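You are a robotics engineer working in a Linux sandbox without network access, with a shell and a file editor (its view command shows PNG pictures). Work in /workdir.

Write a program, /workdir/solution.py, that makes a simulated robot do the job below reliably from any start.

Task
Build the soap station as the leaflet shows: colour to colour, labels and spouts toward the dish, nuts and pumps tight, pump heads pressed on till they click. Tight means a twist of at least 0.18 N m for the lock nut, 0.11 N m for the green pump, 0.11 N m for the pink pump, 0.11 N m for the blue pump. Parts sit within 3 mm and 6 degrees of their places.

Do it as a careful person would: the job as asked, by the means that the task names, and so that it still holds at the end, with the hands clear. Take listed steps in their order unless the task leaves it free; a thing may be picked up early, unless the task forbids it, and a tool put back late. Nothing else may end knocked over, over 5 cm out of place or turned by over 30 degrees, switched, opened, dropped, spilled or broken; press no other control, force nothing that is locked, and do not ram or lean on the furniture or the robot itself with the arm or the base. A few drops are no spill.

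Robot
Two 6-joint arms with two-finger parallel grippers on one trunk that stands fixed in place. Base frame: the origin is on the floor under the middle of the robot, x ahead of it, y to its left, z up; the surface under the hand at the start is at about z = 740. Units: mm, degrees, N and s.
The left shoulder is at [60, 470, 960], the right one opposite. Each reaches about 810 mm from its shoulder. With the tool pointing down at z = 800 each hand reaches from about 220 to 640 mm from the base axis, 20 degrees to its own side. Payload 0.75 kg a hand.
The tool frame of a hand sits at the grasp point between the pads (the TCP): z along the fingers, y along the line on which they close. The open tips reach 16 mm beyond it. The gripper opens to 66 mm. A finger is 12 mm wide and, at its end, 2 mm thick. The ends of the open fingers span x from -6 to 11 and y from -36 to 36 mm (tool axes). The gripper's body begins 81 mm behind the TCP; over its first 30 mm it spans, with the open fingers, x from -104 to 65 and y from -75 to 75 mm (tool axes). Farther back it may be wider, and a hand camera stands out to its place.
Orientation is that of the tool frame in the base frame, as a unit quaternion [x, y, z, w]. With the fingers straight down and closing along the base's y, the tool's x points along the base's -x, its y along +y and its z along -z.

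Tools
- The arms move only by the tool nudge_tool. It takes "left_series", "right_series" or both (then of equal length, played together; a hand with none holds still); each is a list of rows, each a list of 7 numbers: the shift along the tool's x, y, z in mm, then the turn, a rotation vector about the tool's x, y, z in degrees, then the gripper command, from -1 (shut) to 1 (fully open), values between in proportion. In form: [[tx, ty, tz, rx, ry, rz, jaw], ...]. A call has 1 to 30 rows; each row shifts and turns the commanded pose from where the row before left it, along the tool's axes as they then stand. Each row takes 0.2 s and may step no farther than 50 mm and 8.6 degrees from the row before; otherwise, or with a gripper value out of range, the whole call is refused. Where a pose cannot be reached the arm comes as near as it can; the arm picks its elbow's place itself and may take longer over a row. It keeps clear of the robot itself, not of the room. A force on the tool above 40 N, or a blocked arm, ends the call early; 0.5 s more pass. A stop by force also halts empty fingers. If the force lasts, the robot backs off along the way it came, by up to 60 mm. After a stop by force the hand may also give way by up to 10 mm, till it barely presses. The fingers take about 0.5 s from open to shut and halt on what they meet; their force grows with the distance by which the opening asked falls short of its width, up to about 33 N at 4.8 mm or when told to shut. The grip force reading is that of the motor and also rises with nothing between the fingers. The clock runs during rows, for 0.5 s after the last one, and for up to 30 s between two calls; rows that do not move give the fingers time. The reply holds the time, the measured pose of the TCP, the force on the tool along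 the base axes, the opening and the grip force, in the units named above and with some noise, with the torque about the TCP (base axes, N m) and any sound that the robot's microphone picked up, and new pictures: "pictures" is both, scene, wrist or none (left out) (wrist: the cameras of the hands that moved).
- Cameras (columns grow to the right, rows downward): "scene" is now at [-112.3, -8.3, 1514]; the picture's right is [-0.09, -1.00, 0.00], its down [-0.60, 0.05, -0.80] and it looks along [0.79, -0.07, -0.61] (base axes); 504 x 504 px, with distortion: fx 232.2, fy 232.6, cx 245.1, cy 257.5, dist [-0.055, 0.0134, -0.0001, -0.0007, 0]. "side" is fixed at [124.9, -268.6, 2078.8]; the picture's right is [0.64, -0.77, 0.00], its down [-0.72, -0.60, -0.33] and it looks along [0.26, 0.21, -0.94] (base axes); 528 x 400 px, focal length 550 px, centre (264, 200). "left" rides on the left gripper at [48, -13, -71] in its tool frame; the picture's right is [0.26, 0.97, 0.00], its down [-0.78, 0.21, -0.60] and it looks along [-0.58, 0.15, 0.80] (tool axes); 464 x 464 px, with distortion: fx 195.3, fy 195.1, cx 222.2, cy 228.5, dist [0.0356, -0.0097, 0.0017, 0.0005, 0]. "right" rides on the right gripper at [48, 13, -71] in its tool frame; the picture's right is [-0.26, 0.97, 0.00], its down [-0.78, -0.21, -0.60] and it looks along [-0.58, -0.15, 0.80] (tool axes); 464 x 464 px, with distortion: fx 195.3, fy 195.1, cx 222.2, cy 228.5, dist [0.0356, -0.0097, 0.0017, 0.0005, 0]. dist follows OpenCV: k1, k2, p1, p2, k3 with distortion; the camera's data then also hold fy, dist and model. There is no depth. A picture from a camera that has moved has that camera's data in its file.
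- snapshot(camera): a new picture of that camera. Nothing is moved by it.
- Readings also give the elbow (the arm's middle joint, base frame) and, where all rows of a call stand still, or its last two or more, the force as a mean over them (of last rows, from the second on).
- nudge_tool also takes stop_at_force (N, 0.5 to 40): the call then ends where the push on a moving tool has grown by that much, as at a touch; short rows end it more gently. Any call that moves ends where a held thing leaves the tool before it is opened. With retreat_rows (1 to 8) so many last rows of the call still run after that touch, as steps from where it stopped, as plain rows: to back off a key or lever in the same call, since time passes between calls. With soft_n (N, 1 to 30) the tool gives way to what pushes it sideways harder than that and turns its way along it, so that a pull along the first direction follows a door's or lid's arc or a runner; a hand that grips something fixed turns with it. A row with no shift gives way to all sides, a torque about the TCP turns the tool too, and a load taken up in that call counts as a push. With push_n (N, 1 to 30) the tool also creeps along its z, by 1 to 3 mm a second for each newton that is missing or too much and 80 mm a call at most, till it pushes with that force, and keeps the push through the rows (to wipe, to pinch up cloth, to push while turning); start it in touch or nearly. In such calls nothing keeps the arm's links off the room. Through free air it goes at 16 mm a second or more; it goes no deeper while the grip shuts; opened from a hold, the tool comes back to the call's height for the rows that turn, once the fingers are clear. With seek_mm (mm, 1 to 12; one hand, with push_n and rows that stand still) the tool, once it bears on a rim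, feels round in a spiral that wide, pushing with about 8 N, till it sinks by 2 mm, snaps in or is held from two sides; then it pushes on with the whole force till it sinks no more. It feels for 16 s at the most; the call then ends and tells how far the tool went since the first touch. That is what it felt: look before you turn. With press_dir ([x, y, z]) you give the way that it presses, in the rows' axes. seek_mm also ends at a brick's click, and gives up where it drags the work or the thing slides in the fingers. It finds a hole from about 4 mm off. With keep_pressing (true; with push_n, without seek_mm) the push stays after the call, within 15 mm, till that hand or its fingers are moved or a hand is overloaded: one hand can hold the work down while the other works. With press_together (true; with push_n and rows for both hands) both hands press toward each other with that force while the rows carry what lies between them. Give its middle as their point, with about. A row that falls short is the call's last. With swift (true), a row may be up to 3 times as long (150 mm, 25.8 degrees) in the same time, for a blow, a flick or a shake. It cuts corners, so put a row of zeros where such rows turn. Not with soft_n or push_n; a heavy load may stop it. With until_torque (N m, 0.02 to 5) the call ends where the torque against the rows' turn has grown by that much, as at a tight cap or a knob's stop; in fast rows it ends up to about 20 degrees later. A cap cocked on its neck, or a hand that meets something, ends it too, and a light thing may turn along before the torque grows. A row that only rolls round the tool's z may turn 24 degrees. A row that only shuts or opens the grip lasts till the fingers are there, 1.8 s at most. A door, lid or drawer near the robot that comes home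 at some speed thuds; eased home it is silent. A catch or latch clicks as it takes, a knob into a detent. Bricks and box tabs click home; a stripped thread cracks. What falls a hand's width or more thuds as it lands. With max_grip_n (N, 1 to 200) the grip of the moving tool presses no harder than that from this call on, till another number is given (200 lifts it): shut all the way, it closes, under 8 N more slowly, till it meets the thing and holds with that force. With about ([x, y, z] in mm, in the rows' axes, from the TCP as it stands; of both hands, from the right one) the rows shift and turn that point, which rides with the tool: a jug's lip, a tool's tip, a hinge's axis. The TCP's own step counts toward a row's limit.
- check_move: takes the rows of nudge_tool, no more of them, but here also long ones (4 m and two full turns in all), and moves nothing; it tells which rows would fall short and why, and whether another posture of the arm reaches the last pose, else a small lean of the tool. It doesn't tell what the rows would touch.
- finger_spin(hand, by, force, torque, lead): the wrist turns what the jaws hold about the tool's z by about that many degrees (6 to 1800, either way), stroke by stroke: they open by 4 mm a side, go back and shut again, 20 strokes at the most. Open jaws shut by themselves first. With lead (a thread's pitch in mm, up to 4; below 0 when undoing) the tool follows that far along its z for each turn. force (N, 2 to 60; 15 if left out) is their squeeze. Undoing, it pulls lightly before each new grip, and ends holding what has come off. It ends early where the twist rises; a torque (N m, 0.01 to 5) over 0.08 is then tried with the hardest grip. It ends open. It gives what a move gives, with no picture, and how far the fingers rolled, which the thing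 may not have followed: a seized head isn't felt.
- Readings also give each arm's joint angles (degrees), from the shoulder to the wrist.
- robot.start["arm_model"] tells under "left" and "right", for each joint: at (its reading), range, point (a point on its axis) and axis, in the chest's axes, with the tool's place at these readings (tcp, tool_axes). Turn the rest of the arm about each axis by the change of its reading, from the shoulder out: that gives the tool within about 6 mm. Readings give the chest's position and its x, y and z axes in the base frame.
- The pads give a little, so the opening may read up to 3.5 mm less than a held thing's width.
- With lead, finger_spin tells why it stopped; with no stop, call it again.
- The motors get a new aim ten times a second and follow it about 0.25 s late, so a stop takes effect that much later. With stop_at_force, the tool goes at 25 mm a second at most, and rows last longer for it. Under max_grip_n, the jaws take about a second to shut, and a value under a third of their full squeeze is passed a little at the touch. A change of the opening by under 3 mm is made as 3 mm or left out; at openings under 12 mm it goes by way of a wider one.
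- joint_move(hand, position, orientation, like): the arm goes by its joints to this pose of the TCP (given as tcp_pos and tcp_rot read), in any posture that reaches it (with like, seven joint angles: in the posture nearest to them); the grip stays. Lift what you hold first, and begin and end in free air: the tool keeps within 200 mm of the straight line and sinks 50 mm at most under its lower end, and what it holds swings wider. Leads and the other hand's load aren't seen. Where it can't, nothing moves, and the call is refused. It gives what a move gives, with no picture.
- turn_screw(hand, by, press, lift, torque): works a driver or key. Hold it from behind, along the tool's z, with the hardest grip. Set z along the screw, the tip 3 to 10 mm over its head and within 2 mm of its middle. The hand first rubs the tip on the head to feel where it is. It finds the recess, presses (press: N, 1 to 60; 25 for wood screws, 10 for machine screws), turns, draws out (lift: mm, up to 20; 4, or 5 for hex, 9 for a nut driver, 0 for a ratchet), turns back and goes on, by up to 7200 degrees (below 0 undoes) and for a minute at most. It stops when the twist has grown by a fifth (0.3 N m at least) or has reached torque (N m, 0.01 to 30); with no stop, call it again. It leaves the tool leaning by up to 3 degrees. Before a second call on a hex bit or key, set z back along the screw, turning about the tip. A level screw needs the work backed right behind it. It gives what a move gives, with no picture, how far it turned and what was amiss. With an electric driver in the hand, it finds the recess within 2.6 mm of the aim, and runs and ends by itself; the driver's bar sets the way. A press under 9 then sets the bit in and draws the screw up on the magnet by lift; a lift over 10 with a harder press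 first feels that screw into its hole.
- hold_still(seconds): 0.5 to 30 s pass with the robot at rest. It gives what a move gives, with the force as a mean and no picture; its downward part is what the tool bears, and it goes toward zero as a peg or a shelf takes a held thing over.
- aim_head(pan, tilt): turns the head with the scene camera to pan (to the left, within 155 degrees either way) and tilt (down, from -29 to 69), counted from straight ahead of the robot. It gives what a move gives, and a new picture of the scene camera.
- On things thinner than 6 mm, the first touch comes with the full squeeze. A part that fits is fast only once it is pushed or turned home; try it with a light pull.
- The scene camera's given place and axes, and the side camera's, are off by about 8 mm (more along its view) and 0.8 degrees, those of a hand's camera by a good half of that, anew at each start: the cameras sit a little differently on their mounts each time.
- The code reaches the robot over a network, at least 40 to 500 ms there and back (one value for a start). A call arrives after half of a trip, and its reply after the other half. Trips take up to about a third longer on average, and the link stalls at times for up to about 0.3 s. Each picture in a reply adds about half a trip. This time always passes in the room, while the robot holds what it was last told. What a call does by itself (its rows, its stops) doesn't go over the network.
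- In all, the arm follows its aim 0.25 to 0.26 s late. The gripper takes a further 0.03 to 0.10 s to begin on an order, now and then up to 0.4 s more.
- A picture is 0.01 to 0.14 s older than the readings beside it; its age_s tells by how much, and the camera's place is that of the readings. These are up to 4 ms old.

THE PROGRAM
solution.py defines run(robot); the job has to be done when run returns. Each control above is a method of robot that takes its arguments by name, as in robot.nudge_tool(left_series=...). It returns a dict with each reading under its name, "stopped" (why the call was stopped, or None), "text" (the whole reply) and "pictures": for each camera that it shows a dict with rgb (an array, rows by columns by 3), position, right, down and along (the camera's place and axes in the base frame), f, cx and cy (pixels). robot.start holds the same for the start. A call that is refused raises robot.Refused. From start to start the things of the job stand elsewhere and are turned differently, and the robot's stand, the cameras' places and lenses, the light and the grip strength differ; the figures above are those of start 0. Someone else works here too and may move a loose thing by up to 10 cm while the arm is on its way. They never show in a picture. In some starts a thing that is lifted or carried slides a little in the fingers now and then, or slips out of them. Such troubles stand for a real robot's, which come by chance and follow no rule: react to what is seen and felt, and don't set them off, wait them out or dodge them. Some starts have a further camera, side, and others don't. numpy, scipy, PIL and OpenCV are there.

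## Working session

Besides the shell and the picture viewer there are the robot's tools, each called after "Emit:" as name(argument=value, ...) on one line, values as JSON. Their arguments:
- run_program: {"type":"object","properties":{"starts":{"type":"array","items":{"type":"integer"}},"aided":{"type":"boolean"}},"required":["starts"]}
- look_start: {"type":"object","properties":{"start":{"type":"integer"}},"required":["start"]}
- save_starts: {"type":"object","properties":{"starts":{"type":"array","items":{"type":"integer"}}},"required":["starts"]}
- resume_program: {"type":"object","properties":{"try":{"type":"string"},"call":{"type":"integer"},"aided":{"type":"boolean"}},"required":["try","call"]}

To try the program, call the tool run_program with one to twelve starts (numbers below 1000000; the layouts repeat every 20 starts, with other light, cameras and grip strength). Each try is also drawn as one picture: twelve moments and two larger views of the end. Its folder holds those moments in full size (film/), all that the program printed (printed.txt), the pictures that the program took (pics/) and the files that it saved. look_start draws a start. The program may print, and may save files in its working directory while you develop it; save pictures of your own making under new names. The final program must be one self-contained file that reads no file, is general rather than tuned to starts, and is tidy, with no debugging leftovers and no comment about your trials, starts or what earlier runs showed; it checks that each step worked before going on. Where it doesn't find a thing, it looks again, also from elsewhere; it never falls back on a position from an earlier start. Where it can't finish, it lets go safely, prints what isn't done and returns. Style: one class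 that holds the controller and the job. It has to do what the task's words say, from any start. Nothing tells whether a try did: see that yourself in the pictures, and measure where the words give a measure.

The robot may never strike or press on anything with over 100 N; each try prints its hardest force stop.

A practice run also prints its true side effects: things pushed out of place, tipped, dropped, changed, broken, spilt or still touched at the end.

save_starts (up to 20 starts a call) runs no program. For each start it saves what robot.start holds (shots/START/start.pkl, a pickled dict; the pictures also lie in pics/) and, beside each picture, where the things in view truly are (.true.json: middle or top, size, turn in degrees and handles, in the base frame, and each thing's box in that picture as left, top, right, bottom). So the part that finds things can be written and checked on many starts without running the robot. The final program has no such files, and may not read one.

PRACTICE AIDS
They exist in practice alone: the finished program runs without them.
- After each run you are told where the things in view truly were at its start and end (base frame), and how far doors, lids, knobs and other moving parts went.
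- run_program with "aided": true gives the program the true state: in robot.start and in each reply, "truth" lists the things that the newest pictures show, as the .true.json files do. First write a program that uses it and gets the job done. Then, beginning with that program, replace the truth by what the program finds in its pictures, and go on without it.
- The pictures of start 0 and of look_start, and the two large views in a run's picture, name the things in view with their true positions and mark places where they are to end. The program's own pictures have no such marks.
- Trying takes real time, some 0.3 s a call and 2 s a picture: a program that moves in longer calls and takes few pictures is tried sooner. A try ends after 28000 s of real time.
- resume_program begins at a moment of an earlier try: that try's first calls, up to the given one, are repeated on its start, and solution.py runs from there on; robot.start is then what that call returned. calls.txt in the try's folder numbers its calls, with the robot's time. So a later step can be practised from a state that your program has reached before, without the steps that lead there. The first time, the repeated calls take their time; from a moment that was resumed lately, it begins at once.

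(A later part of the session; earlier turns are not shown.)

```bash
cd /workdir && cat src/e_core.py
```

```text
class Trouble(Exception):
    """A step did not work."""


class SoapStation:
    """Keeps an estimate of the arms' errors and of where the things are, moves the arms, and does the job."""

    # ------------------------------------------------------------ the estimate

    def __init__(self, robot):
        self.robot, self.things, self.trays, self.rng = robot, {}, [], np.random.default_rng(0)
        self.panels, self.unexplored = [], TALLEST
        self.cov = np.zeros((0, 0))
        self.jitter = self.reserve(np.zeros(6))
        self.arms = [self.make_arm(name, side) for name, side in (('left', 1), ('right', -1))]
        self.read(robot.start)
        for arm in self.arms:
            arm.aim = arm.q - sag(arm.q)

    def reserve(self, sigmas):
        """Makes room in the covariance for further unknowns, and tells their indices."""
        first = len(self.cov)
        self.cov = np.pad(self.cov, (0, len(sigmas)))
        self.cov[first:, first:] = np.diag(np.square(sigmas))
        return np.arange(first, len(self.cov))

    def make_arm(self, name, side):
        start = self.robot.start
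        shoulder = np.array([60.0, 470.0 * side, 0]) + start['chest position']
        sigmas = np.array(ARM_ERRORS)
        if side > 0:
            sigmas[[12, 13, 17]] = 0  # the left shoulder fixes the frame in which things are told
        return Record(name=name, side=side, shoulder=shoulder, base=shift(*shoulder), offset=np.zeros(6),
                      mount=inv(self.tcp(start, name)) @ make_view(start['pictures'][name]).pose,
                      slot=self.reserve(sigmas), lead=np.zeros(6), jaw=1.0, held=None)

    def add_thing(self, name, pose, sigmas):
        """Takes a thing to lie loose at this pose, with these deviations along and about the base's axes."""
        slot = self.things[name].slot if name in self.things else self.reserve(np.zeros(6))
        thing = self.things.setdefault(name, Record(name=name, model=model_of(name), kind=kind_of(name), slot=slot))
        thing.seat, thing.turned, thing.twist, thing.clicked = None, 0.0, 0.0, False
        self.assume(thing, None, pose, sigmas, frame(pose[:3, :3].T))
        return thing

    def assume(self, thing, parent, pose, sigmas, about=np.eye(4)):
        """Starts afresh on where a thing is: at this pose, in the frame of a parent thing, a hand or the base."""
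        thing.parent, thing.pose = parent, pose
        self.renew(thing.slot, 0)
        self.cov[np.ix_(thing.slot, thing.slot)] = spread(sigmas, about)

    def renew(self, slot, sigmas):
        self.cov[slot, :] = self.cov[:, slot] = 0
        self.cov[slot, slot] = np.square(sigmas)

    def loosen(self, slot, sigmas):
        self.cov[slot, slot] += np.square(sigmas)

    def pose_of(self, item):
        """The true pose of a thing or of an arm's tool."""
        if item is None:
            return np.eye(4)
        if hasattr(item, 'shoulder'):
            return self.tool_at(item, item.q)
        return self.pose_of(item.parent) @ item.pose

    @staticmethod
    def tool_at(arm, q):
        return arm.base @ forward(ORIGIN, q + arm.offset)

    @staticmethod
    def joints_for(arm, tool):
        return inverse(ORIGIN, inv(arm.base) @ tool) - arm.offset

    def dependence(self, item):
        """The small motions of a thing or tool, in the base frame, that a unit of each unknown makes."""
        if item is None:
            return np.zeros((6, len(self.cov)))
        if hasattr(item, 'shoulder'):
            h = self.dependence(None)
            h[:, item.slot[:6]] = adjoint(item.base) @ jacobian(ORIGIN, item.q + item.offset)
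            h[:, item.slot[12:]] = adjoint(item.base)
            h[:, self.jitter] = adjoint(self.pose_of(item))
        else:
            h = self.dependence(item.parent)
            h[:, item.slot] = adjoint(self.pose_of(item))
        return h

    def match(self, view, model, pose, dependence, behind=(), doubt=0.0):
        """Fits a model, expected at pose, to a hand's picture; doubt is a further covariance of that pose."""
        arm = view.arm
        camera = self.pose_of(arm) @ arm.mount
        h = dependence - self.dependence(arm)
        h[:, arm.slot[6:12]] -= adjoint(camera)
        h = adjoint(inv(pose)) @ h
        expected, cov = inv(camera) @ pose, h @ self.cov @ h.T + spread((0.15,) * 6) + doubt
        fit = fit_pose(view, model, expected, cov, [(other, inv(camera) @ at) for other, at in behind])
        fit.h, fit.prior, fit.away = h, cov, untwist(inv(expected) @ fit.pose)
        return fit

    def absorb(self, fit, least):
        """Corrects the estimate by a fit if that is convincing; a fit is lost if the picture speaks against it."""
        fit.good = fit.share >= least and fit.count >= 14 and fit.off < 5
        fit.lost = not fit.good and fit.shown >= 28
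        if fit.good:
            gain = self.cov @ fit.h.T @ inv(np.eye(6) + fit.info @ (fit.prior + spread((0.02 * norm(fit.away),) * 6)))
            self.correct(gain @ (fit.info @ fit.away + fit.pull))
            self.cov -= gain @ fit.info @ fit.h @ self.cov
            self.cov = (self.cov + self.cov.T) / 2
        return fit

    def correct(self, change):
        for arm in self.arms:
            arm.offset = arm.offset + change[arm.slot[:6]]
            arm.mount = arm.mount @ twist(change[arm.slot[6:12]])
            arm.base = arm.base @ twist(change[arm.slot[12:]])
        for thing in self.things.values():
            thing.pose = thing.pose @ twist(change[thing.slot])

    def see(self, view, thing, least=0.5, slides=((0.1, 1.5), (1, 5))):
        """Measures a thing in the newest picture, allowing that it has crept or slid if it then fits clearly better.

        slides are the shares of its slack that are tried, each with the penalty that its fit has to make up for.
        """
        known, best = (view, thing.model, self.pose_of(thing), self.dependence(thing), self.bodies(thing)), Record(score=-np.inf)
        for share, penalty in ((0, 0), *slides):
            if best.score < 21 - penalty:
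                fit = self.match(*known, share * self.slack(thing))
                fit.score, fit.slid = 25 * fit.share * min(fit.count / 40, 1) - fit.off ** 2 / 2 - penalty, share
                best = max(best, fit, key=lambda fit: fit.score)
        if best.share >= least:
            self.cov[np.ix_(thing.slot, thing.slot)] += best.slid * self.slack(thing)
        return self.absorb(best, least)

    def watch(self, view, *things):
        return [self.see(view, thing) for thing in things]

    def slack(self, thing):
        """The covariance of the ways in which a thing may have slid: in the fingers, on its seat or on the table."""
        if hasattr(thing.parent, 'shoulder'):
            return spread((3, 0.3, 3, 1, 5, 2), inv(thing.pose) @ shift(z=10))
        if thing.parent is not None:
            return spread((0.3, 0.3, 3, 0.3, 0.3, 0) if thing.kind.twist else (1.5, 1.5, 3, 2, 2, 3))
        return spread((5, 5, 0.5, 0.3, 0.3, 4), frame(thing.pose[:3, :3].T))

    def see_fingers(self, view):
        """Measures where the camera sits on the hand, from the outline of the open fingers."""
        arm, bare = view.arm, Record(**{**vars(view), 'covered': 0 * view.covered})
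        edges = [np.c_[place(pose, model.edges[:, :3]), model.edges[:, 3:]] for model, pose in fingers_at(arm.width)]
        both = shape(edges, [box((0, 1), (0, 1), (100, 101))])
        return self.absorb(self.match(bare, both, self.pose_of(arm), self.dependence(arm)), 0.75)

    def cover(self, view):
        """Marks the part of a hand's picture that its fingers hide."""
        height, width = view.covered.shape
        uv = np.stack(np.meshgrid(np.arange(1.5, width, 4), np.arange(1.5, height, 4)), -1)
        ends, mask = 150 * rays(view, uv), False
        for model, pose in fingers_at(view.arm.width):
            camera = inv(pose) @ view.arm.mount
            mask = mask | hidden(model.planes, place(camera, ends), camera[:3, 3], 1.5)
        view.covered = cv2.resize(mask.reshape(uv.shape[:2]).astype(np.float32), (width, height))

    # ------------------------------------------------------------ moving

    @staticmethod
    def tcp(reply, name):
        return frame(Rotation.from_quat(reply[name + '_tcp_rot']).as_matrix(), reply[name + '_tcp_pos'])

    def read(self, reply):
        for arm in self.arms:
            arm.q = inverse(arm.shoulder, self.tcp(reply, arm.name))
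            arm.width = reply[arm.name + '_grip_width']
        self.reply = reply

    def play(self, arm, aims, look=False, **options):
        """Sends the arm's aim through these joint angles, one a row, and returns a picture if asked to look."""
        rows, at = [], forward(ORIGIN, arm.aim)
        for aim in [*aims, aims[-1]]:
            goal = forward(ORIGIN, aim)
            step = untwist(inv(at) @ goal)
            count = int(max(norm(step[:3]) / 49, norm(step[3:]) / 8.5)) + 1
            for left in range(count, 0, -1):
                step = untwist(inv(at) @ goal) / left
                rows.append([*map(float, step), arm.jaw])
                at = at @ twist(step)
        arm.aim = aims[-1]
        for first in range(0, len(rows), 30):
            view = self.nudge(arm, rows[first:first + 30], look and first + 30 >= len(rows), **options)
            if self.reply['stopped']:
                arm.aim, arm.lead = arm.q, np.zeros(6)
                if not options:
                    raise Trouble(f'the {arm.name} arm was stopped: {self.reply["stopped"]}')
                break
        return view

    def nudge(self, arm, rows, look, **options):
        self.read(self.robot.nudge_tool(**{arm.name + '_series': rows}, pictures='wrist' if look else 'none', **options))
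        if not look:
            return None
        view = make_view(self.reply['pictures'][arm.name])
        view.arm, view.q = arm, arm.q
        self.cover(view)
        self.renew(self.jitter, (0.2, 0.2, 0.2, 0.08, 0.08, 0.08))
        self.loosen(arm.slot[:6], 0.015)
        if arm.held:
            self.cov[np.ix_(arm.held.slot, arm.held.slot)] += 0.002 * self.slack(arm.held)
        return view

    def follow(self, arm, path, look=False, push=None, loads=None, **options):
        """Moves through joint angles, each aim leading its joint by the friction.

        With push (N) it expects contact at the end; loads are forces and torques to be exerted along the way.
        """
        aims, aim, last, moved = [], arm.aim, arm.q, np.zeros(6, bool) | (loads is not None)
        for q in path:
            moving = np.abs(q - last) > 0.04
            last = np.where(moving, q, last)
            arm.lead = np.where(moving, np.sign(q - (path[len(aims) - 1] if aims else arm.q)), arm.lead)
            moved |= moving
            aim = np.where(moved, last - sag(q) + arm.lead * friction(q), aim)
            aims.append(aim)
        if loads is not None:
            aims = [aim + self.strain(arm, q, *load) for aim, q, load in zip(aims, path, loads)]
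        if push is not None:
            strain = self.strain(arm, path[-1], push)
            aims += [aim + strain * share for share in eased(norm(push) / 3)]
        view = self.play(arm, aims, look, **options)
        if push is None and loads is None:
            rest, band = arm.q - sag(arm.q), friction(arm.q)
            arm.aim = np.where(moved, 0.3 * arm.aim + 0.7 * (rest + arm.lead * band), np.clip(arm.aim, rest - band, rest + band))
        return view

    def strain(self, arm, q, force, torque=ORIGIN):
        """The lead of the aims that makes the tool push with this force (N) and torque (N mm)."""
        motion = adjoint(inv(shift(*self.tool_at(arm, q)[:3, 3])) @ arm.base) @ jacobian(ORIGIN, q + arm.offset)
        return motion.T @ np.r_[force, torque * RAD] / STIFFNESS

    def line(self, arm, start, goal, pace=25.0):
        """The joint angles along a straight way, at pace mm a row."""
        step = untwist(inv(start) @ goal)
        shares = eased(max(norm(step[:3]) / pace, norm(step[3:]) / min(7, pace / 2)))
        return [self.joints_for(arm, start @ twist(step * share)) for share in shares]

    def swing(self, arm, start, goal, pace):
        """The joint angles along an even way between two postures."""
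        tools = [forward(ORIGIN, start + (goal - start) * share) for share in np.linspace(0, 1, 7)]
        steps = np.array([untwist(inv(a) @ b) for a, b in zip(tools, tools[1:])])
        rows = 6 * max(norm(steps[:, :3], axis=1).max() / pace, norm(steps[:, 3:], axis=1).max() / 8)
        return [start + (goal - start) * share for share in eased(rows)]

    def slide(self, arm, goal, pace=25.0, **options):
        return self.follow(arm, self.line(arm, self.pose_of(arm), goal, pace), **options)

    def relax(self, arm):
        """Takes the strain off the joints, so that the hand stays where it is when it lets go."""
        arm.lead = np.zeros(6)
        self.play(arm, [arm.aim + (arm.q - sag(arm.q) - arm.aim) * share for share in (0.4, 0.8, 1)])

    def look(self, arm):
        return self.play(arm, [arm.aim], look=True)

    def set_jaws(self, arm, width, look=False, **options):
        arm.jaw = float(np.clip(width / 33 - 1, -1, 1))
        return self.play(arm, [arm.aim], look, **options)

    # ------------------------------------------------------------ keeping clear

    def bodies(self, *but):
        return [(thing.model, self.pose_of(thing)) for thing in self.things.values() if all(thing is not other for other in but)]

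    def obstacles(self, *but):
        return np.vstack([place(pose, model.skin) for model, pose in self.bodies(*but)] + [PLINTH])

    def clearance(self, arm, q, points, width, load=None, limit=20.0):
        """The least distance, up to limit, of hand, forearm and load (model, pose in the hand) from points and table."""
        frames = [arm.base @ link for link in links(ORIGIN, q + arm.offset)]
        bodies = hand_at(frames[6], width) + ([(load[0], frames[6] @ load[1])] if load else [])
        height = min(place(pose, model.corners)[:, 2].min() for model, pose in bodies) - self.floor_at(frames[6][:3, 3])
        return gap_to(points, bodies + [(FOREARM_BODY, frames[3])], min(limit, height - self.unexplored))

    def raised(self, arm, q, level):
        """A posture with the tool as at q but no lower than level, drawn toward the shoulder as far as need be."""
        tool = self.tool_at(arm, q)
        tool[2, 3] = max(tool[2, 3], level)
        inward = unit((arm.shoulder - tool[:3, 3]) * (1, 1, 0))
        for pull in range(0, 200, 10):
            above = self.joints_for(arm, shift(*inward * pull) @ tool)
            if above[2] > min(q[2], 32) - 0.1:
                break
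        above[5] = q[5] + wrap(above[5] - q[5])
        return np.clip(above, np.minimum(q, JOINT_LOW), np.maximum(q, JOINT_HIGH))

    def travel(self, arm, goal, look=False, margin=14.0):
        """Goes to a tool pose in free air, by the lowest way that keeps clear of everything."""
        end = self.joints_for(arm, goal)
        load = (arm.held.model, arm.held.pose) if arm.held else None
        points, width = self.obstacles(arm.held), arm.width if arm.held else max(arm.width, 33 * (arm.jaw + 1))
        ends = [(self.tool_at(arm, q)[:3, 3], self.clearance(arm, q, points, width, load)) for q in (arm.q, end)]

        def spare(q):
            at = self.tool_at(arm, q)[:3, 3]
            needed = min(margin, *(gap - 1.5 + 0.15 * norm(at - point) for point, gap in ends))
            return self.clearance(arm, q, points, width, load, margin) - needed

        best = None
        for level in range(770 if arm.held else 890, 1080, 30):
            stops = [arm.q, self.raised(arm, arm.q, level), self.raised(arm, end, level), end]
            legs = [(a, b) for a, b in zip(stops, stops[1:]) if np.abs(a - b).max() > 0.05] or [(arm.q, end)]
            least = min(spare(q) for a, b in legs for q in self.swing(arm, a, b, 14))
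            if best is None or least > best[0]:
                best = least, legs
            if least >= 0:
                break
        if best[0] < -margin / 2:
            raise Trouble(f'the {arm.name} arm has no clear way')
        path = [q for a, b in best[1] for q in self.swing(arm, a, b, 30 if arm.held else 44)]
        return self.follow(arm, path, look)

    def park(self, arm):
        self.travel(arm, pointing(arm.shoulder + (250, 40 * arm.side, 70), 0))

    def make_room(self, arm):
        for other in self.arms:
            if other is not arm and norm(self.pose_of(other)[:2, 3] - other.shoulder[:2]) > 300:
                self.park(other)

    def viewpoint(self, arm, target, distance, yaw, tilt, lean=0.0):
        """The tool pose from which the hand's camera shows a point in the free part of its picture."""
        tool = pointing(ORIGIN, yaw, tilt, lean)
        return shift(*target - place(tool, arm.mount[:3, 3] + distance * unit((-0.33, 0.08 * arm.side, 0.94)))) @ tool
```

```bash
cd /workdir && cat src/f_handle.py src/g_fasten.py
```

```text
    # ------------------------------------------------------------ choosing a grip

    def awkwardness(self, arm, tools, lift):
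        """For an array of tool poses: how hard it is to be there and lift mm higher."""
        usable, cost = (np.abs(tools[..., 2, 1]) < 0.6) & (tools[..., 2, 2] < -0.6), np.full(tools.shape[:-2], np.inf)
        tools = tools[usable]
        cost[usable] = np.maximum(*(effort(self.joints_for(arm, shift(z=z) @ tools)) for z in (0, lift)))
        cost[usable] += 2.1 * (1 + tools[:, 2, 2]) + 3 * tools[:, 2, 1] ** 2
        return cost

    def hindrance(self, arm, tool, width, points):
        """How much other things are in the way of hand and arm at a tool pose."""
        touches = self.clearance(arm, self.joints_for(arm, tool), points, width + 4, limit=1) < -0.5
        return np.inf if touches else crowding(tool, width, points, -1.5)

    @staticmethod
    def headroom(thing):
        """How high over its seat a thing is brought before it goes in."""
        return thing.kind.entry + 20 - thing.model.corners[:, 2].min()

    def plan(self, thing, start, goals, arms, choice=None):
        """The best arm, grip and goal for taking a thing from the start pose (None: the hand) to one of the goals."""
        kind, points, known = thing.kind, self.obstacles(thing), {}
        choice = choice or kind.grips
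        poses, own = np.array([grip.pose for grip in choice]), np.array([grip.cost for grip in choice])
        costs = np.array([own + (0 if start is None else self.awkwardness(arm, start @ poses, kind.lift))
                          + self.awkwardness(arm, np.array(goals)[:, None] @ poses, self.headroom(thing)) for arm in arms])
        best = Record(cost=np.inf)
        for index in np.argsort(costs, None):
            a, s, g = np.unravel_index(index, costs.shape)
            cost = costs[a, s, g]
            if cost >= best.cost:
                break
            for tool in (pose @ poses[g] for pose in (start, goals[s]) if pose is not None):
                key = a, (tool.round(2) + 0.0).tobytes()
                if key not in known and cost < best.cost:
                    known[key] = self.hindrance(arms[a], tool, choice[g].width, points)
                cost += known.get(key, 0)
            if cost < best.cost:
                best = Record(cost=cost, arm=arms[a], grip=choice[g], goal=goals[s])
        return best

    # ------------------------------------------------------------ taking and putting

    def miss(self, arm, goal):
        """How far the fingertips, or the foot of what they hold, lie to the side of where they would at goal."""
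        points = np.array([(0, -20, TIP), (0, 20, TIP)])
        if arm.held:
            corners = arm.held.model.corners
            points = place(arm.held.pose, corners[corners[:, 2] < corners[:, 2].min() + 1])
        return norm((place(self.pose_of(arm), points) - place(goal, points))[:, :2], axis=1).max()

    def trim(self, arm, goal, point):
        """The joint angles that take out a small error at a point of the tool with the wrist alone."""
        tool = self.pose_of(arm)
        there = shift(*-place(tool, point))
        motion = adjoint(there @ arm.base) @ jacobian(ORIGIN, arm.q + arm.offset)
        error = untwist(there @ goal @ inv(there @ tool))
        rows = np.diag([1, 1, 0, 0.3, 0.3, 1])
        return arm.q + np.r_[0, 0, 0, np.linalg.lstsq(rows @ motion[:, 3:], rows @ error, rcond=None)[0]]

    def steer(self, arm, goal, watch, point=TIP * Z, tolerance=0.6, tries=4):
        """Brings the tool to goal(), which follows the estimate, looking at the watched things after each move."""
        for _ in range(tries):
            error = untwist(inv(self.pose_of(arm) @ shift(*point)) @ goal() @ shift(*point))
            if norm(error[:3]) > 2.5 or norm(error[3:]) > 1.5:
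                self.slide(arm, goal(), 15)
            view = self.follow(arm, [self.trim(arm, goal(), point)], look=True)
            fits = [self.see(view, thing) for thing in watch]
            if self.miss(arm, goal()) < tolerance:
                break
        return fits

    def lower(self, arm, depth, pace=6.0, push=None):
        """Goes straight down, and tells how far it fell short."""
        goal = shift(z=-depth) @ self.pose_of(arm)
        self.slide(arm, goal, pace, push=None if push is None else -push * Z)
        return self.pose_of(arm)[2, 3] - goal[2, 3]

    def grasp(self, arm, thing, grip):
        """Grips a thing where it is, and tells its pose in the hand."""
        def above(height):
            return withdrawn(self.pose_of(thing) @ grip.pose, height)

        def height():
            return self.pose_of(arm)[2, 3] - above(0)[2, 3]

        tip, points = place(above(0), TIP * Z), self.obstacles()
        clear = np.clip(points[norm((points - tip)[:, :2], axis=1) < 45, 2].max() - tip[2] + 8, 20, 90)
        arm.jaw = float(min((grip.width + 20) / 33 - 1, 1))
        view = self.travel(arm, above(clear + 25), look=True)
        if not self.see(view, thing).good:
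            raise Trouble(f'the {thing.name} is not where it was')
        if not self.steer(arm, lambda: above(clear), [thing], tolerance=1.5)[0].good:
            raise Trouble(f'the {thing.name} has moved')
        spare = gap_to(self.obstacles(thing), hand_at(above(0), grip.width), 14)
        self.set_jaws(arm, grip.width + np.clip(1.3 * spare, 7, 18))
        self.steer(arm, lambda: above(0), [thing], tolerance=1.0, tries=2)
        if abs(height()) > 1:
            self.lower(arm, height())
        self.set_jaws(arm, 0)
        note('gripped', thing.name, arm.width, 'of', grip.width, untwist(inv(self.pose_of(arm)) @ above(0)))
        if not -4.5 < arm.width - grip.width < 2:
            raise Trouble(f'the {thing.name} is not in the fingers')
        slip = untwist(inv(self.pose_of(arm)) @ above(0)) * (1, 0, 1, 0, 1, 0)
        return twist(slip) @ inv(grip.pose)

    def take(self, arm, thing, grip):
        held, thing.origin = self.grasp(arm, thing, grip), self.pose_of(thing)
        self.assume(thing, arm, held, (0.5, 0.3, 0.4, 0.6, 0.8, 1.2), grip.pose)
        self.loosen(arm.slot[:6], 0.05)
        arm.held, arm.span = thing, arm.width
        self.see(self.lift(arm), thing)

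    def lift(self, arm):
        """Raises the held thing from its place, first drawing it out from under whatever lies over it."""
        thing, tool = arm.held, self.pose_of(arm)
        points, load = self.obstacles(thing), (thing.model, thing.pose)

        def room(aside):
            way = [aside * share + 8 * Z for share in (0.3, 0.6, 1)] + [aside + z * Z for z in range(25, 100, 15)]
            gaps = [self.clearance(arm, self.joints_for(arm, shift(*move) @ tool), points, arm.width, load, 8) for move in way]
            return min(gaps) + np.mean(gaps) - norm(aside) / 100

        if self.pose_of(thing)[2, 2] < 0.7:
            aside = max([ORIGIN] + [heading(yaw) * far for far in (35, 70) for yaw in range(0, 360, 30)], key=room)
            note('lift', aside, room(aside))
            self.slide(arm, shift(z=10) @ tool, 6)
            tool = shift(*aside) @ tool
            self.slide(arm, shift(z=10) @ tool, 10)
        return self.slide(arm, shift(z=thing.kind.lift) @ tool, 12, look=True)

    def release(self, arm, parent, pose, sigmas):
        """Opens the fingers and draws the hand up, clear of the thing."""
        thing = arm.held
        self.assume(thing, parent, pose, sigmas)
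        arm.held = None
        self.set_jaws(arm, arm.width + 12)
        return self.slide(arm, shift(z=40) @ self.pose_of(arm), 12, look=True)

    def sink(self, arm, goal, point, depth):
        """One step down that may meet something, the wrist first taking out the sideways error."""
        trimmed = self.trim(arm, goal, point)
        below = self.tool_at(arm, trimmed)
        below[2, 3] = self.pose_of(arm)[2, 3] - depth
        self.follow(arm, [trimmed, *self.line(arm, self.tool_at(arm, trimmed), below, 3)], push=ORIGIN)

    def seek(self, arm):
        """Lets the hand feel round for the opening."""
        down = [float(v) for v in inv(self.pose_of(arm))[:3, :3] @ -Z]
        self.play(arm, [arm.aim], push_n=5, seek_mm=4, press_dir=down)
        self.relax(arm)

    def insert(self, arm, above, watch):
        """Sets the held thing into its opening; above(height) is the tool's pose with it that high over its seat."""
        thing, kind = arm.held, arm.held.kind
        foot, inside = thing.pose[:3, 3], max(kind.entry - 9, (kind.entry + 3 * kind.rest) / 4)

        def height():
            return place(self.pose_of(arm), foot)[2] - place(above(0), foot)[2]

        home = inside + 1 if kind.rest else 2
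        for attempt in range(4):
            aside = shift(*heading(137 * attempt) * 0.6 * attempt)
            self.steer(arm, lambda: aside @ above(kind.entry + 4), [*watch, thing], foot, tries=3)
            note('hover', self.off_seat(thing))
            stalls = 0
            while stalls < 3 and height() > inside:
                before = height()
                self.sink(arm, aside @ above(before), foot, 3.5)
                stalls += before - height() < 1.2
                note('sunk', self.off_seat(thing))
            for sought in range(3):
                if height() <= inside + 1:
                    self.lower(arm, height() - kind.rest, 5, 2)
                    note('down', self.off_seat(thing))
                if height() <= home:
                    return
                before = height()
                if sought < 2:
                    self.seek(arm)
                    note('sought', self.off_seat(thing))
                if before - height() < 1:
                    break
            self.lower(arm, height() - kind.entry - 8)
        raise Trouble(f'the {thing.name} does not go in')
    # ------------------------------------------------------------ screwing and pressing

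    def accesses(self, points, action):
        """The ways in which the fingertips may come down on each of these points, tilted away from a shoulder."""
        most, usual = (6, 3) if action == 'screw' else (30, 15)
        for arm, tilt in itertools.product(self.arms, np.linspace(0, most, 5)):
            outward = np.tile(np.eye(4), (len(points), 1, 1))
            outward[:, :3, :3] = Rotation.from_rotvec(np.outer(bearing((points - arm.shoulder).T) * RAD, Z)).as_matrix()
            outward[:, :3, 3] = points
            tools = outward @ pointing(ORIGIN, 0, tilt) @ shift(z=-TIP)
            yield Record(arm=arm, tilt=tilt, tools=tools, cost=self.awkwardness(arm, tools, 10) + (tilt / usual) ** 2)

    def access(self, point, action):
        """The best arm for working down on a point, and its tool's pose, told from that point."""
        way = min(self.accesses(point[None], action), key=lambda way: way.cost[0])
        if way.cost[0] == np.inf:
            raise Trouble('no arm reaches that far')
        self.make_room(way.arm)
        return way.arm, shift(*-point) @ way.tools[0]

    def roll(self, arm, angle, step=24.0, look=False, **options):
        """Turns the last joint alone; tells the torque that it then bears, and whether it was stopped."""
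        count, aim = int(abs(angle) / step) + 1, arm.aim + angle * np.eye(6)[5]
        view = self.nudge(arm, [[0, 0, 0, 0, 0, float(angle / count), arm.jaw]] * count, look, **options)
        torque = -np.dot(self.reply[arm.name + '_ft_torque'], self.tcp(self.reply, arm.name)[:3, 2])
        stopped, arm.aim = self.reply['stopped'], arm.q if self.reply['stopped'] else aim
        if stopped:
            view = self.play(arm, [np.r_[aim[:5], arm.q[5]]], look)
        note('roll', arm.q[5].round(1), 'torque %.3f' % torque, arm.width)
        return Record(torque=torque * np.sign(angle), stopped=stopped, view=view)

    def screw(self, thing):
        """Runs a nut or pump down its thread by strokes of the wrist, and tightens it."""
        stand, kind = self.things['stand'], thing.kind
        arm, tool = self.access(place(self.pose_of(stand), (*thing.seat[:2, 3], BAR_TOP)), 'screw')
        width, watch, frictions, push = kind.grips[0].width, [stand, self.things['bar'], thing], [0.11], 0

        def goal(height=0.0):
            axis = place(self.pose_of(stand), (*thing.pose[:2, 3], BAR_TOP + 12))
            pose = shift(*axis + height * Z) @ tool @ shift(z=8.5 - 0.25 * angle_between(tool[:3, 2], -Z))
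            return pose @ turn(Z, -STROKE / 2 - self.joints_for(arm, pose)[5])

        arm.jaw = (width + 13) / 33 - 1
        self.watch(self.travel(arm, goal(55), look=True), *watch)
        self.steer(arm, lambda: goal(32), watch, tolerance=1.5)
        for stroke in range(14):
            self.steer(arm, goal, watch, 8 * Z, tolerance=1.0, tries=3)
            self.level(arm, goal()[2, 3])
            self.set_jaws(arm, 0)
            note('stroke', stroke, arm.name, 'left', self.off_seat(thing)[:3], untwist(inv(goal()) @ self.pose_of(arm)), arm.width)
            if abs(arm.width - width + 1) > 3:
                raise Trouble(f'the {thing.name} is not in the fingers')
            if push:
                self.follow(arm, [arm.q], push=-push * Z)
            yaw = yaw_of(self.pose_of(stand))
            if self.run_down(arm, thing):
                thing.twist = max(thing.twist, self.tighten(arm, thing, np.mean(frictions)))
            if push:
                self.relax(arm)
            self.set_jaws(arm, width + 13)
            thing.seated = thing.twist > 0.6 * kind.twist
            self.loosen(thing.slot, (0, 0, 1.5, 0, 0, 0))
            thing.pose[2, 3] = thing.seat[2, 3] + kind.rest * max(1 - thing.turned / kind.travel, 0) * (not thing.seated)
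            if thing.twist > kind.twist + 0.06:
                self.watch(self.slide(arm, shift(z=40) @ self.pose_of(arm), 12, look=True), *watch)
                return
            back = self.roll(arm, -STROKE / 2 - arm.q[5], look=True)
            frictions.append(back.torque)
            self.watch(back.view, stand)
            if abs(wrap(yaw_of(self.pose_of(stand)) - yaw)) > 4:
                push = min(push + 5, 10)
        raise Trouble(f'the {thing.name} does not get tight')

    def run_down(self, arm, thing):
        """One stroke, slow and watched where the thread may end; tells whether it met resistance."""
        stand = self.things['stand']
        yaw = yaw_of(self.pose_of(stand))
        while arm.q[5] < STROKE / 2 - 30:
            free, left, before = 0.8 * thing.kind.travel - thing.turned, STROKE / 2 - arm.q[5], arm.q[5]
            if free > 60:
                turned = self.roll(arm, min(free, left), 24, until_torque=0.07)
            else:
                turned = self.roll(arm, min(75, left), 10, look=True, until_torque=0.07)
                if not self.see(turned.view, stand).good or abs(wrap(yaw_of(self.pose_of(stand)) - yaw)) > 4:
                    turned.stopped = True
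            thing.turned += arm.q[5] - before
            if turned.stopped:
                return True
        return False

    def tighten(self, arm, thing, friction):
        """Turns on by small steps until the twist has clearly passed the one asked for, and tells the twist reached."""
        twists, best = [], 0.0
        while len(twists) < 9 and best <= thing.kind.twist + 0.08 and arm.q[5] < JOINT_HIGH[5] and arm.width > 15:
            twists.append(self.roll(arm, 3).torque - friction)
            best = max(best, sum(twists[-3:]) / 3)
        note('twist', thing.name, best)
        return best

    def level(self, arm, height):
        """Brings the tool to within a little of a height."""
        for _ in range(3):
            excess = self.pose_of(arm)[2, 3] - height
            if -1.5 < excess < 2.5:
                break
            self.lower(arm, excess - 0.5)

    def press(self, thing):
        """Presses a head onto its pump with the shut fingers, until it clicks."""
        stand = self.things['stand']
        watch = stand, self.things['bar'], thing

        def top():
            return place(self.pose_of(thing), thing.model.corners[:, 2].max() * Z)

        arm, tool = self.access(top(), 'press')
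        arm.jaw = -1.0
        self.watch(self.travel(arm, shift(*top() + 30 * Z) @ tool, look=True), *watch)
        self.steer(arm, lambda: shift(*top() + 5 * Z) @ tool, watch, tolerance=1.0)
        self.lower(arm, place(self.pose_of(arm), TIP * Z)[2] - top()[2], 3, 2)
        aim, force = arm.aim, 0
        while not thing.clicked and force < 36 and not self.reply['stopped']:
            force += 4
            self.play(arm, [aim + self.strain(arm, arm.q, -share * Z) for share in (force - 2, force)], max_grip_n=200)
            thing.clicked = any(word in self.reply.get('heard', '') for word in ('snap', 'click'))
            note('press', force, place(inv(self.pose_of(stand)), place(self.pose_of(arm), TIP * Z)), self.reply[arm.name + '_force'])
        self.relax(arm)
        thing.pose[2, 3] -= thing.kind.rest * thing.clicked
        self.watch(self.slide(arm, shift(z=30) @ self.pose_of(arm), 8, look=True), *watch)
        if not thing.clicked:
            raise Trouble(f'the {thing.name} does not click')
```

```bash
cd /workdir && cat src/g_stand.py src/g_survey.py
```

```text
    # ------------------------------------------------------------ bringing the stand within reach

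    def on_stand(self):
        return [thing for thing in self.things.values() if thing.parent is self.things['stand']]

    def free_for_stand(self, poses, gap, overhang=1.0):
        """Which of these poses leave the stand on the table between the trays, and gap mm from everything."""
        stand = self.things['stand']
        points = np.unique((self.obstacles(stand, *self.on_stand())[:, :2] / 4).round(), axis=0) * 4
        free = []
        for pose in poses:
            near = points[(np.abs(points - pose[:2, 3]) < 150).all(1)]
            outside = np.abs((near - pose[:2, 3]) @ pose[:2, :2]) - STAND_HALF
            free.append((outside.max(1) > gap).all() and pose[0, 3] - np.abs(pose[0, :2]) @ STAND_HALF > self.front - overhang)
        return np.array(free)

    def stand_places(self):
        low, high = sorted(tray.pose[1, 3] for tray in self.trays)
        poses = np.array([upright(self.front + depth + np.abs(heading(yaw)[:2]) @ STAND_HALF, y, TABLE, yaw)
                          for yaw in range(0, 360, 15) for depth in (3, 20, 45, 75, 110) for y in np.arange(low + 180, high - 180, 9)])
        return poses[self.free_for_stand(poses, 9)]

    def foresee(self, step):
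        """For each grip: how hard it will be for each arm to take a step's thing, and how crowded its seat will be."""
        thing, stand = self.things[step.name], self.things['stand']
        steps = list(itertools.takewhile(lambda other: other is not step, itertools.chain(*self.panels)))
        built = np.vstack([stand.model.skin] + [place(other.seat, model_of(other.name).skin) for other in steps if other.action == 'put'])
        others = self.obstacles(thing, stand, *(self.things[other.name] for other in steps))
        tools = self.pose_of(thing) @ np.array([grip.pose for grip in thing.kind.grips])
        taking = np.array([[grip.cost for grip in thing.kind.grips] + self.awkwardness(arm, tools, thing.kind.lift) for arm in self.arms])
        others = others[norm(others - self.pose_of(thing)[:3, 3], axis=1) < 250]
        for g in np.flatnonzero(taking.min(0) < 7):
            taking[:, g] += crowding(tools[g], thing.kind.grips[g].width, others)
        seats = [step.seat @ turn(Z, yaw) for yaw in ((0, 180) if thing.model.period == 180 else (0,))]
        putting = [(g, seat @ grip.pose, crowding(seat @ grip.pose, grip.width, built))
                   for g, grip in enumerate(thing.kind.grips) for seat in seats if abs(grip.tilt) <= 50]
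        return Record(tools=tools, taking=taking, putting=[way for way in putting if way[2] < np.inf])

    def reach_costs(self, step, poses):
        """How hard a step is with the stand at each of these poses, its posts and bottles in the way of the hand."""
        if step.action != 'put':
            return np.min([way.cost for way in self.accesses((poses @ step.seat)[:, :3, 3], step.action)], 0)
        thing, step.outlook = self.things[step.name], step.outlook or self.foresee(step)
        tilts = np.array([grip.tilt for grip in thing.kind.grips])
        row = np.array([(x, ROW, z, 1) for x in np.linspace(*POSTS, 5) for z in (60, 90, 119)])
        row, costs = (poses @ row.T)[:, :3].transpose(0, 2, 1).reshape(-1, 3), np.full(len(poses), np.inf)
        for arm, reach in zip(self.arms, step.outlook.taking):
            taking = np.tile(reach[:, None], len(poses))
            for g in np.flatnonzero(reach < 7):
                gap = distances(PALM.planes, place(inv(step.outlook.tools[g]), row)).reshape(len(poses), -1).min(1)
                taking[g] += np.where(gap < 8, np.inf, 2 * (gap < 14))
            if thing.model.period == 0:
                taking = np.array([taking[tilts == tilt].min(0) for tilt in tilts])
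            if thing.model.size < 70:
                taking = np.minimum(taking, DETOUR)
            for g, tool, crowded in step.outlook.putting:
                if taking[g].min() <= DETOUR:
                    costs = np.minimum(costs, taking[g] + crowded + self.awkwardness(arm, poses @ tool, self.headroom(thing)))
        return costs

    def best_place(self, steps):
        """Where the stand should be for the first of these steps; None: here.

        It is to be moved seldom and early, and to be turned little once the bottles are in.
        """
        poses = np.array([self.pose_of(self.things['stand']), *self.places])
        extra = 0.2 * (poses[:, 0, 3] - np.abs(poses[:, 0, :2]) @ STAND_HALF < self.front + 10)
        extra[1:] += np.where(self.free_for_stand(self.places, 6), 0.05, np.inf)
        near = norm((poses - poses[0])[:, :2] @ (120, 0, 0, 1), axis=1) < 35
        yaws = bearing(poses[:, :2, 0].T)
        turns, total, moves = np.abs(wrap(yaws[:, None] - yaws)), np.zeros(len(poses)), np.zeros((len(poses), 1))
        light = [step for panel in self.panels[:2] for step in panel] + self.panels[2][:1]
        for later, step in enumerate(reversed(steps)):
            if step.costs is None:
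                step.outlook = None
                step.costs = self.reach_costs(step, self.places)
            costs = np.where(step.stuck & near, np.inf, np.r_[self.reach_costs(step, poses[:1]), step.costs])
            total = np.minimum(costs, 1000) + extra + (moves + total).min(1)
            moves = (6 + turns / 100 if any(step is other for other in light) else 10 + turns / 8) - 0.05 * later
            np.fill_diagonal(moves, 0)
        best = (moves[0] + total).argmin()
        return poses[best] if best else None

    def stand_routes(self, start, goal, overhang):
        """The clearest ways for the stand, each as an array of poses, that turn it where there is room for it."""
        middle, turning = np.mean([tray.pose[1, 3] for tray in self.trays]), wrap(yaw_of(goal) - yaw_of(start))
        bends = [[(self.front + depth, middle + aside, share) for share in (0, 1)] for depth in (80, 110, 140) for aside in (0, -15, 15)]
        routes = []
        for bend, angle in itertools.product([[], *bends], [turning, turning - 360 * np.sign(turning)][:1 + (abs(turning) > 140)]):
            stops = np.array([(*start[:2, 3], 0), *bend, (*goal[:2, 3], 1)]) * (1, 1, angle) + (0, 0, yaw_of(start))
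            ways = [np.linspace(a, b, int(norm((b - a) / (9, 9, 4))) + 2)[1:] for a, b in zip(stops, stops[1:])]
            routes.append(np.array([upright(x, y, TABLE, yaw) for x, y, yaw in np.vstack(ways)]))
        blocked = [np.sum(~self.free_for_stand(route, 4, overhang)) for route in routes]
        return [route for route, count in zip(routes, blocked) if count == min(blocked)]

    def plan_shift(self, goal, laden):
        """The best arm, grip and way for moving the stand toward a pose, as far as the arm can follow."""
        stand, options = self.things['stand'], []
        start, points, others = self.pose_of(stand), self.obstacles(), self.obstacles(stand, *self.on_stand())
        if laden:
            choice = grips(43.7, 74, LENGTHWISE, self.things[list(self.pockets)[1] + ' bottle'].pose[:2, 3])
        else:
            choice = grips(59.7, 20, LENGTHWISE, (0, ROW))
            choice += [grip for x in (-28.5, 28.5) for grip in grips(11.1, 18, (-90, 90), (x, ROW), cost=2)]
        routes = self.stand_routes(start, goal, 18 if laden else 60)
        for arm, grip in itertools.product(self.arms, choice):
            first = self.awkwardness(arm, np.array([start @ grip.pose]), 10)[0]
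            if first < 6:
                first += self.hindrance(arm, start @ grip.pose, grip.width, points)
            for route in routes if first < 9 else ():
                costs = np.maximum.accumulate(self.awkwardness(arm, route @ grip.pose, 10))
                count = np.sum(costs < 6)
                if count:
                    cost = grip.cost + max(first, costs[count - 1]) + 0.05 * count + 0.5 * (len(route) - count) + 6 * (count < len(route))
                    options.append(Record(cost=cost, arm=arm, grip=grip, route=route[:count], whole=count == len(route)))
        for way in sorted(options, key=lambda way: way.cost):
            postures = self.joints_for(way.arm, way.route[::-4] @ way.grip.pose)
            if all(self.clearance(way.arm, q, others, way.grip.width + 8, limit=4) >= 4 for q in postures):
                return way
        raise Trouble('the stand cannot be moved')

    def carry_stand(self, arm, hold, route):
        """Carries the light stand just clear of the table."""
        def height():
            return (self.pose_of(arm) @ inv(hold))[2, 3] - TABLE

        self.lower(arm, -14, 4)
        note('lifted', height())
        if height() < 5:
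            self.lower(arm, height() - 8, 4)
        self.follow(arm, [self.joints_for(arm, shift(z=8) @ pose @ hold) for pose in route])
        note('carried', height(), untwist(inv(route[-1]) @ self.pose_of(arm) @ inv(hold)), arm.width)
        self.slide(arm, route[-1] @ hold, 3, push=-3 * Z)

    def drag_stand(self, arm, hold, route):
        """Slides the laden stand over the table, pulling against the friction of its feet."""
        def haul(poses, grip):
            loads = []
            for before, after in zip([self.pose_of(arm) @ inv(hold), *poses], poses):
                feet = place(after, STAND_FEET)
                forces = grip / 4 * unit((feet - place(before, STAND_FEET)) * (1, 1, 0))
                loads += [(forces.sum(0) + Z, np.cross(feet - (after @ hold)[:3, 3], forces).sum(0) * Z)] * 2
            self.follow(arm, self.joints_for(arm, np.repeat(poses, 2, 0) @ hold), loads=loads)
            note('hauled', grip, untwist(inv(route[-1]) @ self.pose_of(arm) @ inv(hold)), arm.width)

        haul(route, 4.0)
        for grip in (4.5, 5.5, 6.5):
            if apart(self.pose_of(arm) @ inv(hold), route[-1]) > 7:
                haul(route[-1:], grip)
        self.relax(arm)

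    def shift_stand(self, goal):
        """Moves the stand to a pose, gripping anew where an arm can follow no farther."""
        stand = self.things['stand']
        laden = any(thing.name.endswith('bottle') for thing in self.on_stand())
        for _ in range(5):
            way = self.plan_shift(goal, laden)
            arm = way.arm
            note('drag', arm.name, way.grip.tilt, way.grip.width, len(way.route), way.whole, untwist(self.pose_of(stand)), untwist(goal))
            self.make_room(arm)
            hold = inv(self.grasp(arm, stand, way.grip))
            (self.drag_stand if laden else self.carry_stand)(arm, hold, way.route)
            end = self.pose_of(arm) @ inv(hold)
            self.assume(stand, None, upright(*end[:2, 3], TABLE, yaw_of(end)), (4, 4, 0.3, 0.1, 0.1, 3))
            self.set_jaws(arm, arm.width + 12)
            self.see(self.slide(arm, withdrawn(self.pose_of(arm), 70), 12, look=True), stand)
            self.inspect(stand)
            note('dragged', untwist(self.pose_of(stand)))
            if apart(self.pose_of(stand), goal) < (20 if way.whole else 9):
                return
    # ------------------------------------------------------------ looking round

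    def look_round(self, arm, target, count, distances=(250, 330)):
        """Yields pictures of a point, taken from well-spread places and with the wrist in many postures."""
        points, postures, marks = self.obstacles(arm.held), [], []
        for _ in range(600):
            yaw, tilt, lean = bearing(target - arm.shoulder) + self.rng.uniform(-160, 160), *self.rng.uniform((-25, -22), (35, 22))
            tool = self.viewpoint(arm, target, self.rng.uniform(*distances), yaw, tilt, lean)
            q = self.joints_for(arm, tool)
            if effort(q) < 2.5 and self.clearance(arm, q, points, 66, None, 25) >= 25:
                postures.append(q)
                marks.append(np.r_[place(tool, arm.mount[:3, 3]) / 60, q[3:] / (40, 40, 120)])
            if len(postures) >= 12 * count:
                break
        chosen, gaps = [], -np.array([effort(q) for q in postures])
        while len(chosen) < min(count, len(postures)):
            chosen.append(gaps.argmax())
            gaps = norm(np.array(marks)[:, None] - np.array(marks)[chosen], axis=2).min(1)
        arm.jaw = arm.jaw if arm.held else 1.0
        for q in sorted((postures[k] for k in chosen), key=lambda q: -q[5] * np.sign(arm.q[5])):
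            yield self.travel(arm, self.tool_at(arm, q), look=True)

    def nearest_arm(self, point):
        arm = min(self.arms, key=lambda arm: norm(point - arm.shoulder))
        self.make_room(arm)
        return arm

    def posed(self, views):
        """The hands' pictures, each with its camera's pose as it is now estimated."""
        for view in views:
            view.pose = self.tool_at(view.arm, view.q) @ view.arm.mount
        return views

    def floor_at(self, point):
        inside = any((np.abs(place(inv(tray.pose), point)[:2]) < (130, 110)).all() for tray in self.trays)
        return TRAY_FLOOR if inside else TABLE

    def locate(self, name, views, centre, radius, cell=2, tries=4):
        """The best fit of a thing to these pictures, within radius of centre."""
        model, kind, fits = model_of(name), kind_of(name), []
        floor = TRAY_FLOOR if kind else TABLE
        others = self.bodies(self.things.get(name), *(arm.held for arm in self.arms))
        solids = [body for body in others if kind and all(body[0] is not tray.model for tray in self.trays)]

        def vacant(pose):
            return gap_to(np.vstack([place(pose, model.skin[::3]), place(pose, model.centre)]), solids, 0) > -4

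        def attempt(seed, rest):
            fit = fit_views(views, model, seed, (1.5 * cell, 1.5 * cell, 2, 0.5, 0.5, 4), others)
            rise = fit.pose[2, 3] - rest[2, 3] - floor
            if vacant(fit.pose):
                fits.append(Record(**vars(fit), rest=rest, score=fit.share * min(fit.count * cell / 120, 1) - 0.004 * abs(rise)))

        for rest in kind.poses if kind else [np.eye(4)]:
            seeds = likely_poses(views, model, shift(z=floor) @ rest, centre, radius, cell)
            for seed in itertools.islice(filter(vacant, seeds), tries):
                attempt(seed, rest)
        if not fits:
            return Record(share=0.0, count=0)
        best = max(fits, key=lambda fit: fit.score)
        for along in (-9, -4.5, 4.5, 9) if model.size > 60 else ():
            attempt(best.pose @ shift(along), best.rest)
        best = max(fits, key=lambda fit: fit.score)
        note('locate', name, 'share %.2f n %d' % (best.share, best.count), untwist(best.pose))
        leaning = fit_views(views, model, best.pose, (3, 3, 4, 6, 6, 4), others)
        if kind and leaning.share > best.share + 0.06:
            return Record(**vars(leaning), sigmas=(2, 2, 2, 2, 2, 2))
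        flat = upright(*best.pose[:2, 3], self.floor_at(best.pose[:3, 3]) if kind else TABLE, yaw_of(best.pose @ inv(best.rest)))
        return Record(pose=flat @ best.rest, share=best.share, count=best.count, sigmas=(2.5, 2.5, 0.5, 0.3, 0.3, 2))

    def search(self, name, centre, views=()):
        """Finds a thing in these pictures, else in new ones, taken round centre and then ever farther from it."""
        cell, least = (2, 0.52) if kind_of(name) else (3, 0.55)
        spots = [centre] * (1 + bool(views)) + [centre + 190 * heading(angle) for angle in (90, -90, 180, 0, 135, -135, 45, -45)]
        for spot in spots:
            spot = np.r_[spot[:2], TABLE + 25]
            views = self.posed(views or list(self.look_round(self.nearest_arm(spot), spot, 5, (270, 330))))
            fit = self.locate(name, views, spot, 170, cell) if views else None
            if fit and fit.share > least and fit.count > 60:
                thing = self.add_thing(name, fit.pose, fit.sigmas)
                if name.endswith('bottle'):
                    self.find_label(thing, views)
                return thing
            views = ()
        raise Trouble(f'the {name} is not to be found')

    def labels(self, bottle, views):
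        """For each of a bottle's four faces, how much speaks for its bearing the label."""
        hue, pose = HUE[bottle.name.split()[0]], self.pose_of(bottle)
        return np.array([label_evidence(self.posed(views), pose @ turn(Z, yaw), hue, self.bodies(bottle)) for yaw in range(0, 360, 90)])

    def find_label(self, bottle, views):
        """Turns the estimate of a bottle so that its front is the face with the label."""
        evidence, centre = self.labels(bottle, views), place(self.pose_of(bottle), bottle.model.centre)
        for _ in range(3):
            if np.diff(np.sort(evidence))[-1] < 0.6:
                evidence += self.labels(bottle, list(self.look_round(self.nearest_arm(centre), centre, 3)))
        note('label', bottle.name, evidence)
        self.assume(bottle, bottle.parent, bottle.pose @ turn(Z, 90 * evidence.argmax()), (2, 2, 1, 0.5, 0.5, 2))

    def inspect(self, thing):
        """Makes sure of where a thing is, and searches for it if it is not where it was."""
        centre, views, seen = place(self.pose_of(thing), thing.model.centre), [], 0
        for view in self.look_round(self.nearest_arm(centre), centre, 5, (220, 300)):
            views.append(view)
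            fit = self.see(view, thing, 0.6)
            seen += fit.good
            if seen >= 2 and 2 * seen > len(views):
                return
        self.search(thing.name, centre, views)

    def find_stand(self):
        """Finds the stand, the colours of its pockets and the leaflet with the head's camera."""
        hues = np.array([HUE[colour][:3] for colour in COLOURS])
        for pan, tilt in ((0, 50), (15, 42), (-15, 42), (0, 58), (35, 50), (-35, 50)):
            self.read(self.robot.aim_head(pan=pan, tilt=tilt))
            view = make_view(self.reply['pictures']['scene'])
            stand = self.locate('stand', [view], (480, 8 * pan), 400, 4, 12)
            if stand.share < 0.55:
                continue
            spots = place(inv(view.pose) @ stand.pose, [(x, ROW, 25) for x in POCKETS])
            tints = lookup(blurred(view, 1.0), pixels(view, spots)[None])[0] @ hues.T
            order = max(itertools.permutations(range(3)), key=lambda order: tints[range(3), order].sum())
            leaflet = self.locate('leaflet', [view], stand.pose[:2, 3] + (250, 0), 200, 8)
            if tints[range(3), order].min() > 0.4 and leaflet.share > 0.35:
                self.pockets = {COLOURS[k]: x for k, x in zip(order, POCKETS)}
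                self.add_thing('leaflet', leaflet.pose @ shift(x=-25), np.zeros(6))
                return self.add_thing('stand', stand.pose, (12, 12, 0.3, 0.1, 0.1, 1.5))
        raise Trouble('the stand is not to be found')

    def calibrate(self, arm):
        """Measures an arm's errors in pictures of the stand and of its fingers, and returns the pictures."""
        for _ in range(3):
            stand, views, seen = self.things['stand'], [], 0
            for view in self.look_round(arm, place(stand.pose, 22 * Z), 6, (265, 330)):
                seen += self.see(view, stand, 0.65, ()).good
                views.append(view)
            if seen >= 4:
                break
            self.park(arm)
            self.find_stand()
        for view in views[:4]:
            self.see_fingers(view)
        for view in views:
            self.cover(view)
        return views

    def survey(self):
        """Measures the arms' errors, and finds the stand, the trays and the parts."""
        for arm in self.arms:
            self.park(arm)
        stand, sides = self.find_stand(), []
        for arm in self.arms:
            self.make_room(arm)
            views = self.calibrate(arm)
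            spot = stand.pose[:3, 3] + (0, 275 * arm.side, 22)
            for view in self.look_round(arm, spot, 5, (265, 330)):
                self.see(view, stand, 0.65, ())
                views.append(view)
            sides.append(Record(spot=spot, views=views, near=views[-5:]))
        self.find_parts(sides)

    def find_parts(self, sides):
        everything = self.posed([view for side in sides for view in side.views])
        leaflet = self.things['leaflet']
        fit = self.locate('leaflet', everything[::2], leaflet.pose[:2, 3], 70, 4)
        if fit.share > 0.5:
            leaflet.pose = fit.pose
        sides.sort(key=lambda side: -self.locate('bottle tray', side.near, side.spot, 120, 3).share)
        contents = [f'{colour} {part}' for part in ('bottle', 'head', 'pump') for colour in COLOURS], ['bar', 'dish', 'grid', 'nut 1', 'nut 2']
        for side, name, parts in zip(sides, ('bottle tray', 'parts tray'), contents):
            self.trays.append(self.search(name, side.spot, side.near))
            for part in parts:
                self.search(part, self.trays[-1].pose[:3, 3], side.near)
        for colour in COLOURS:
            self.find_label(self.things[colour + ' bottle'], sides[0].views)
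        if self.things['bar'].pose[2, 3] > TRAY_FLOOR + 8:
            self.add_thing('supports', self.things['bar'].pose, np.zeros(6))
        self.unexplored = 0
        self.front = min(place(tray.pose, tray.model.corners)[:, 0].min() for tray in self.trays) - 15
```

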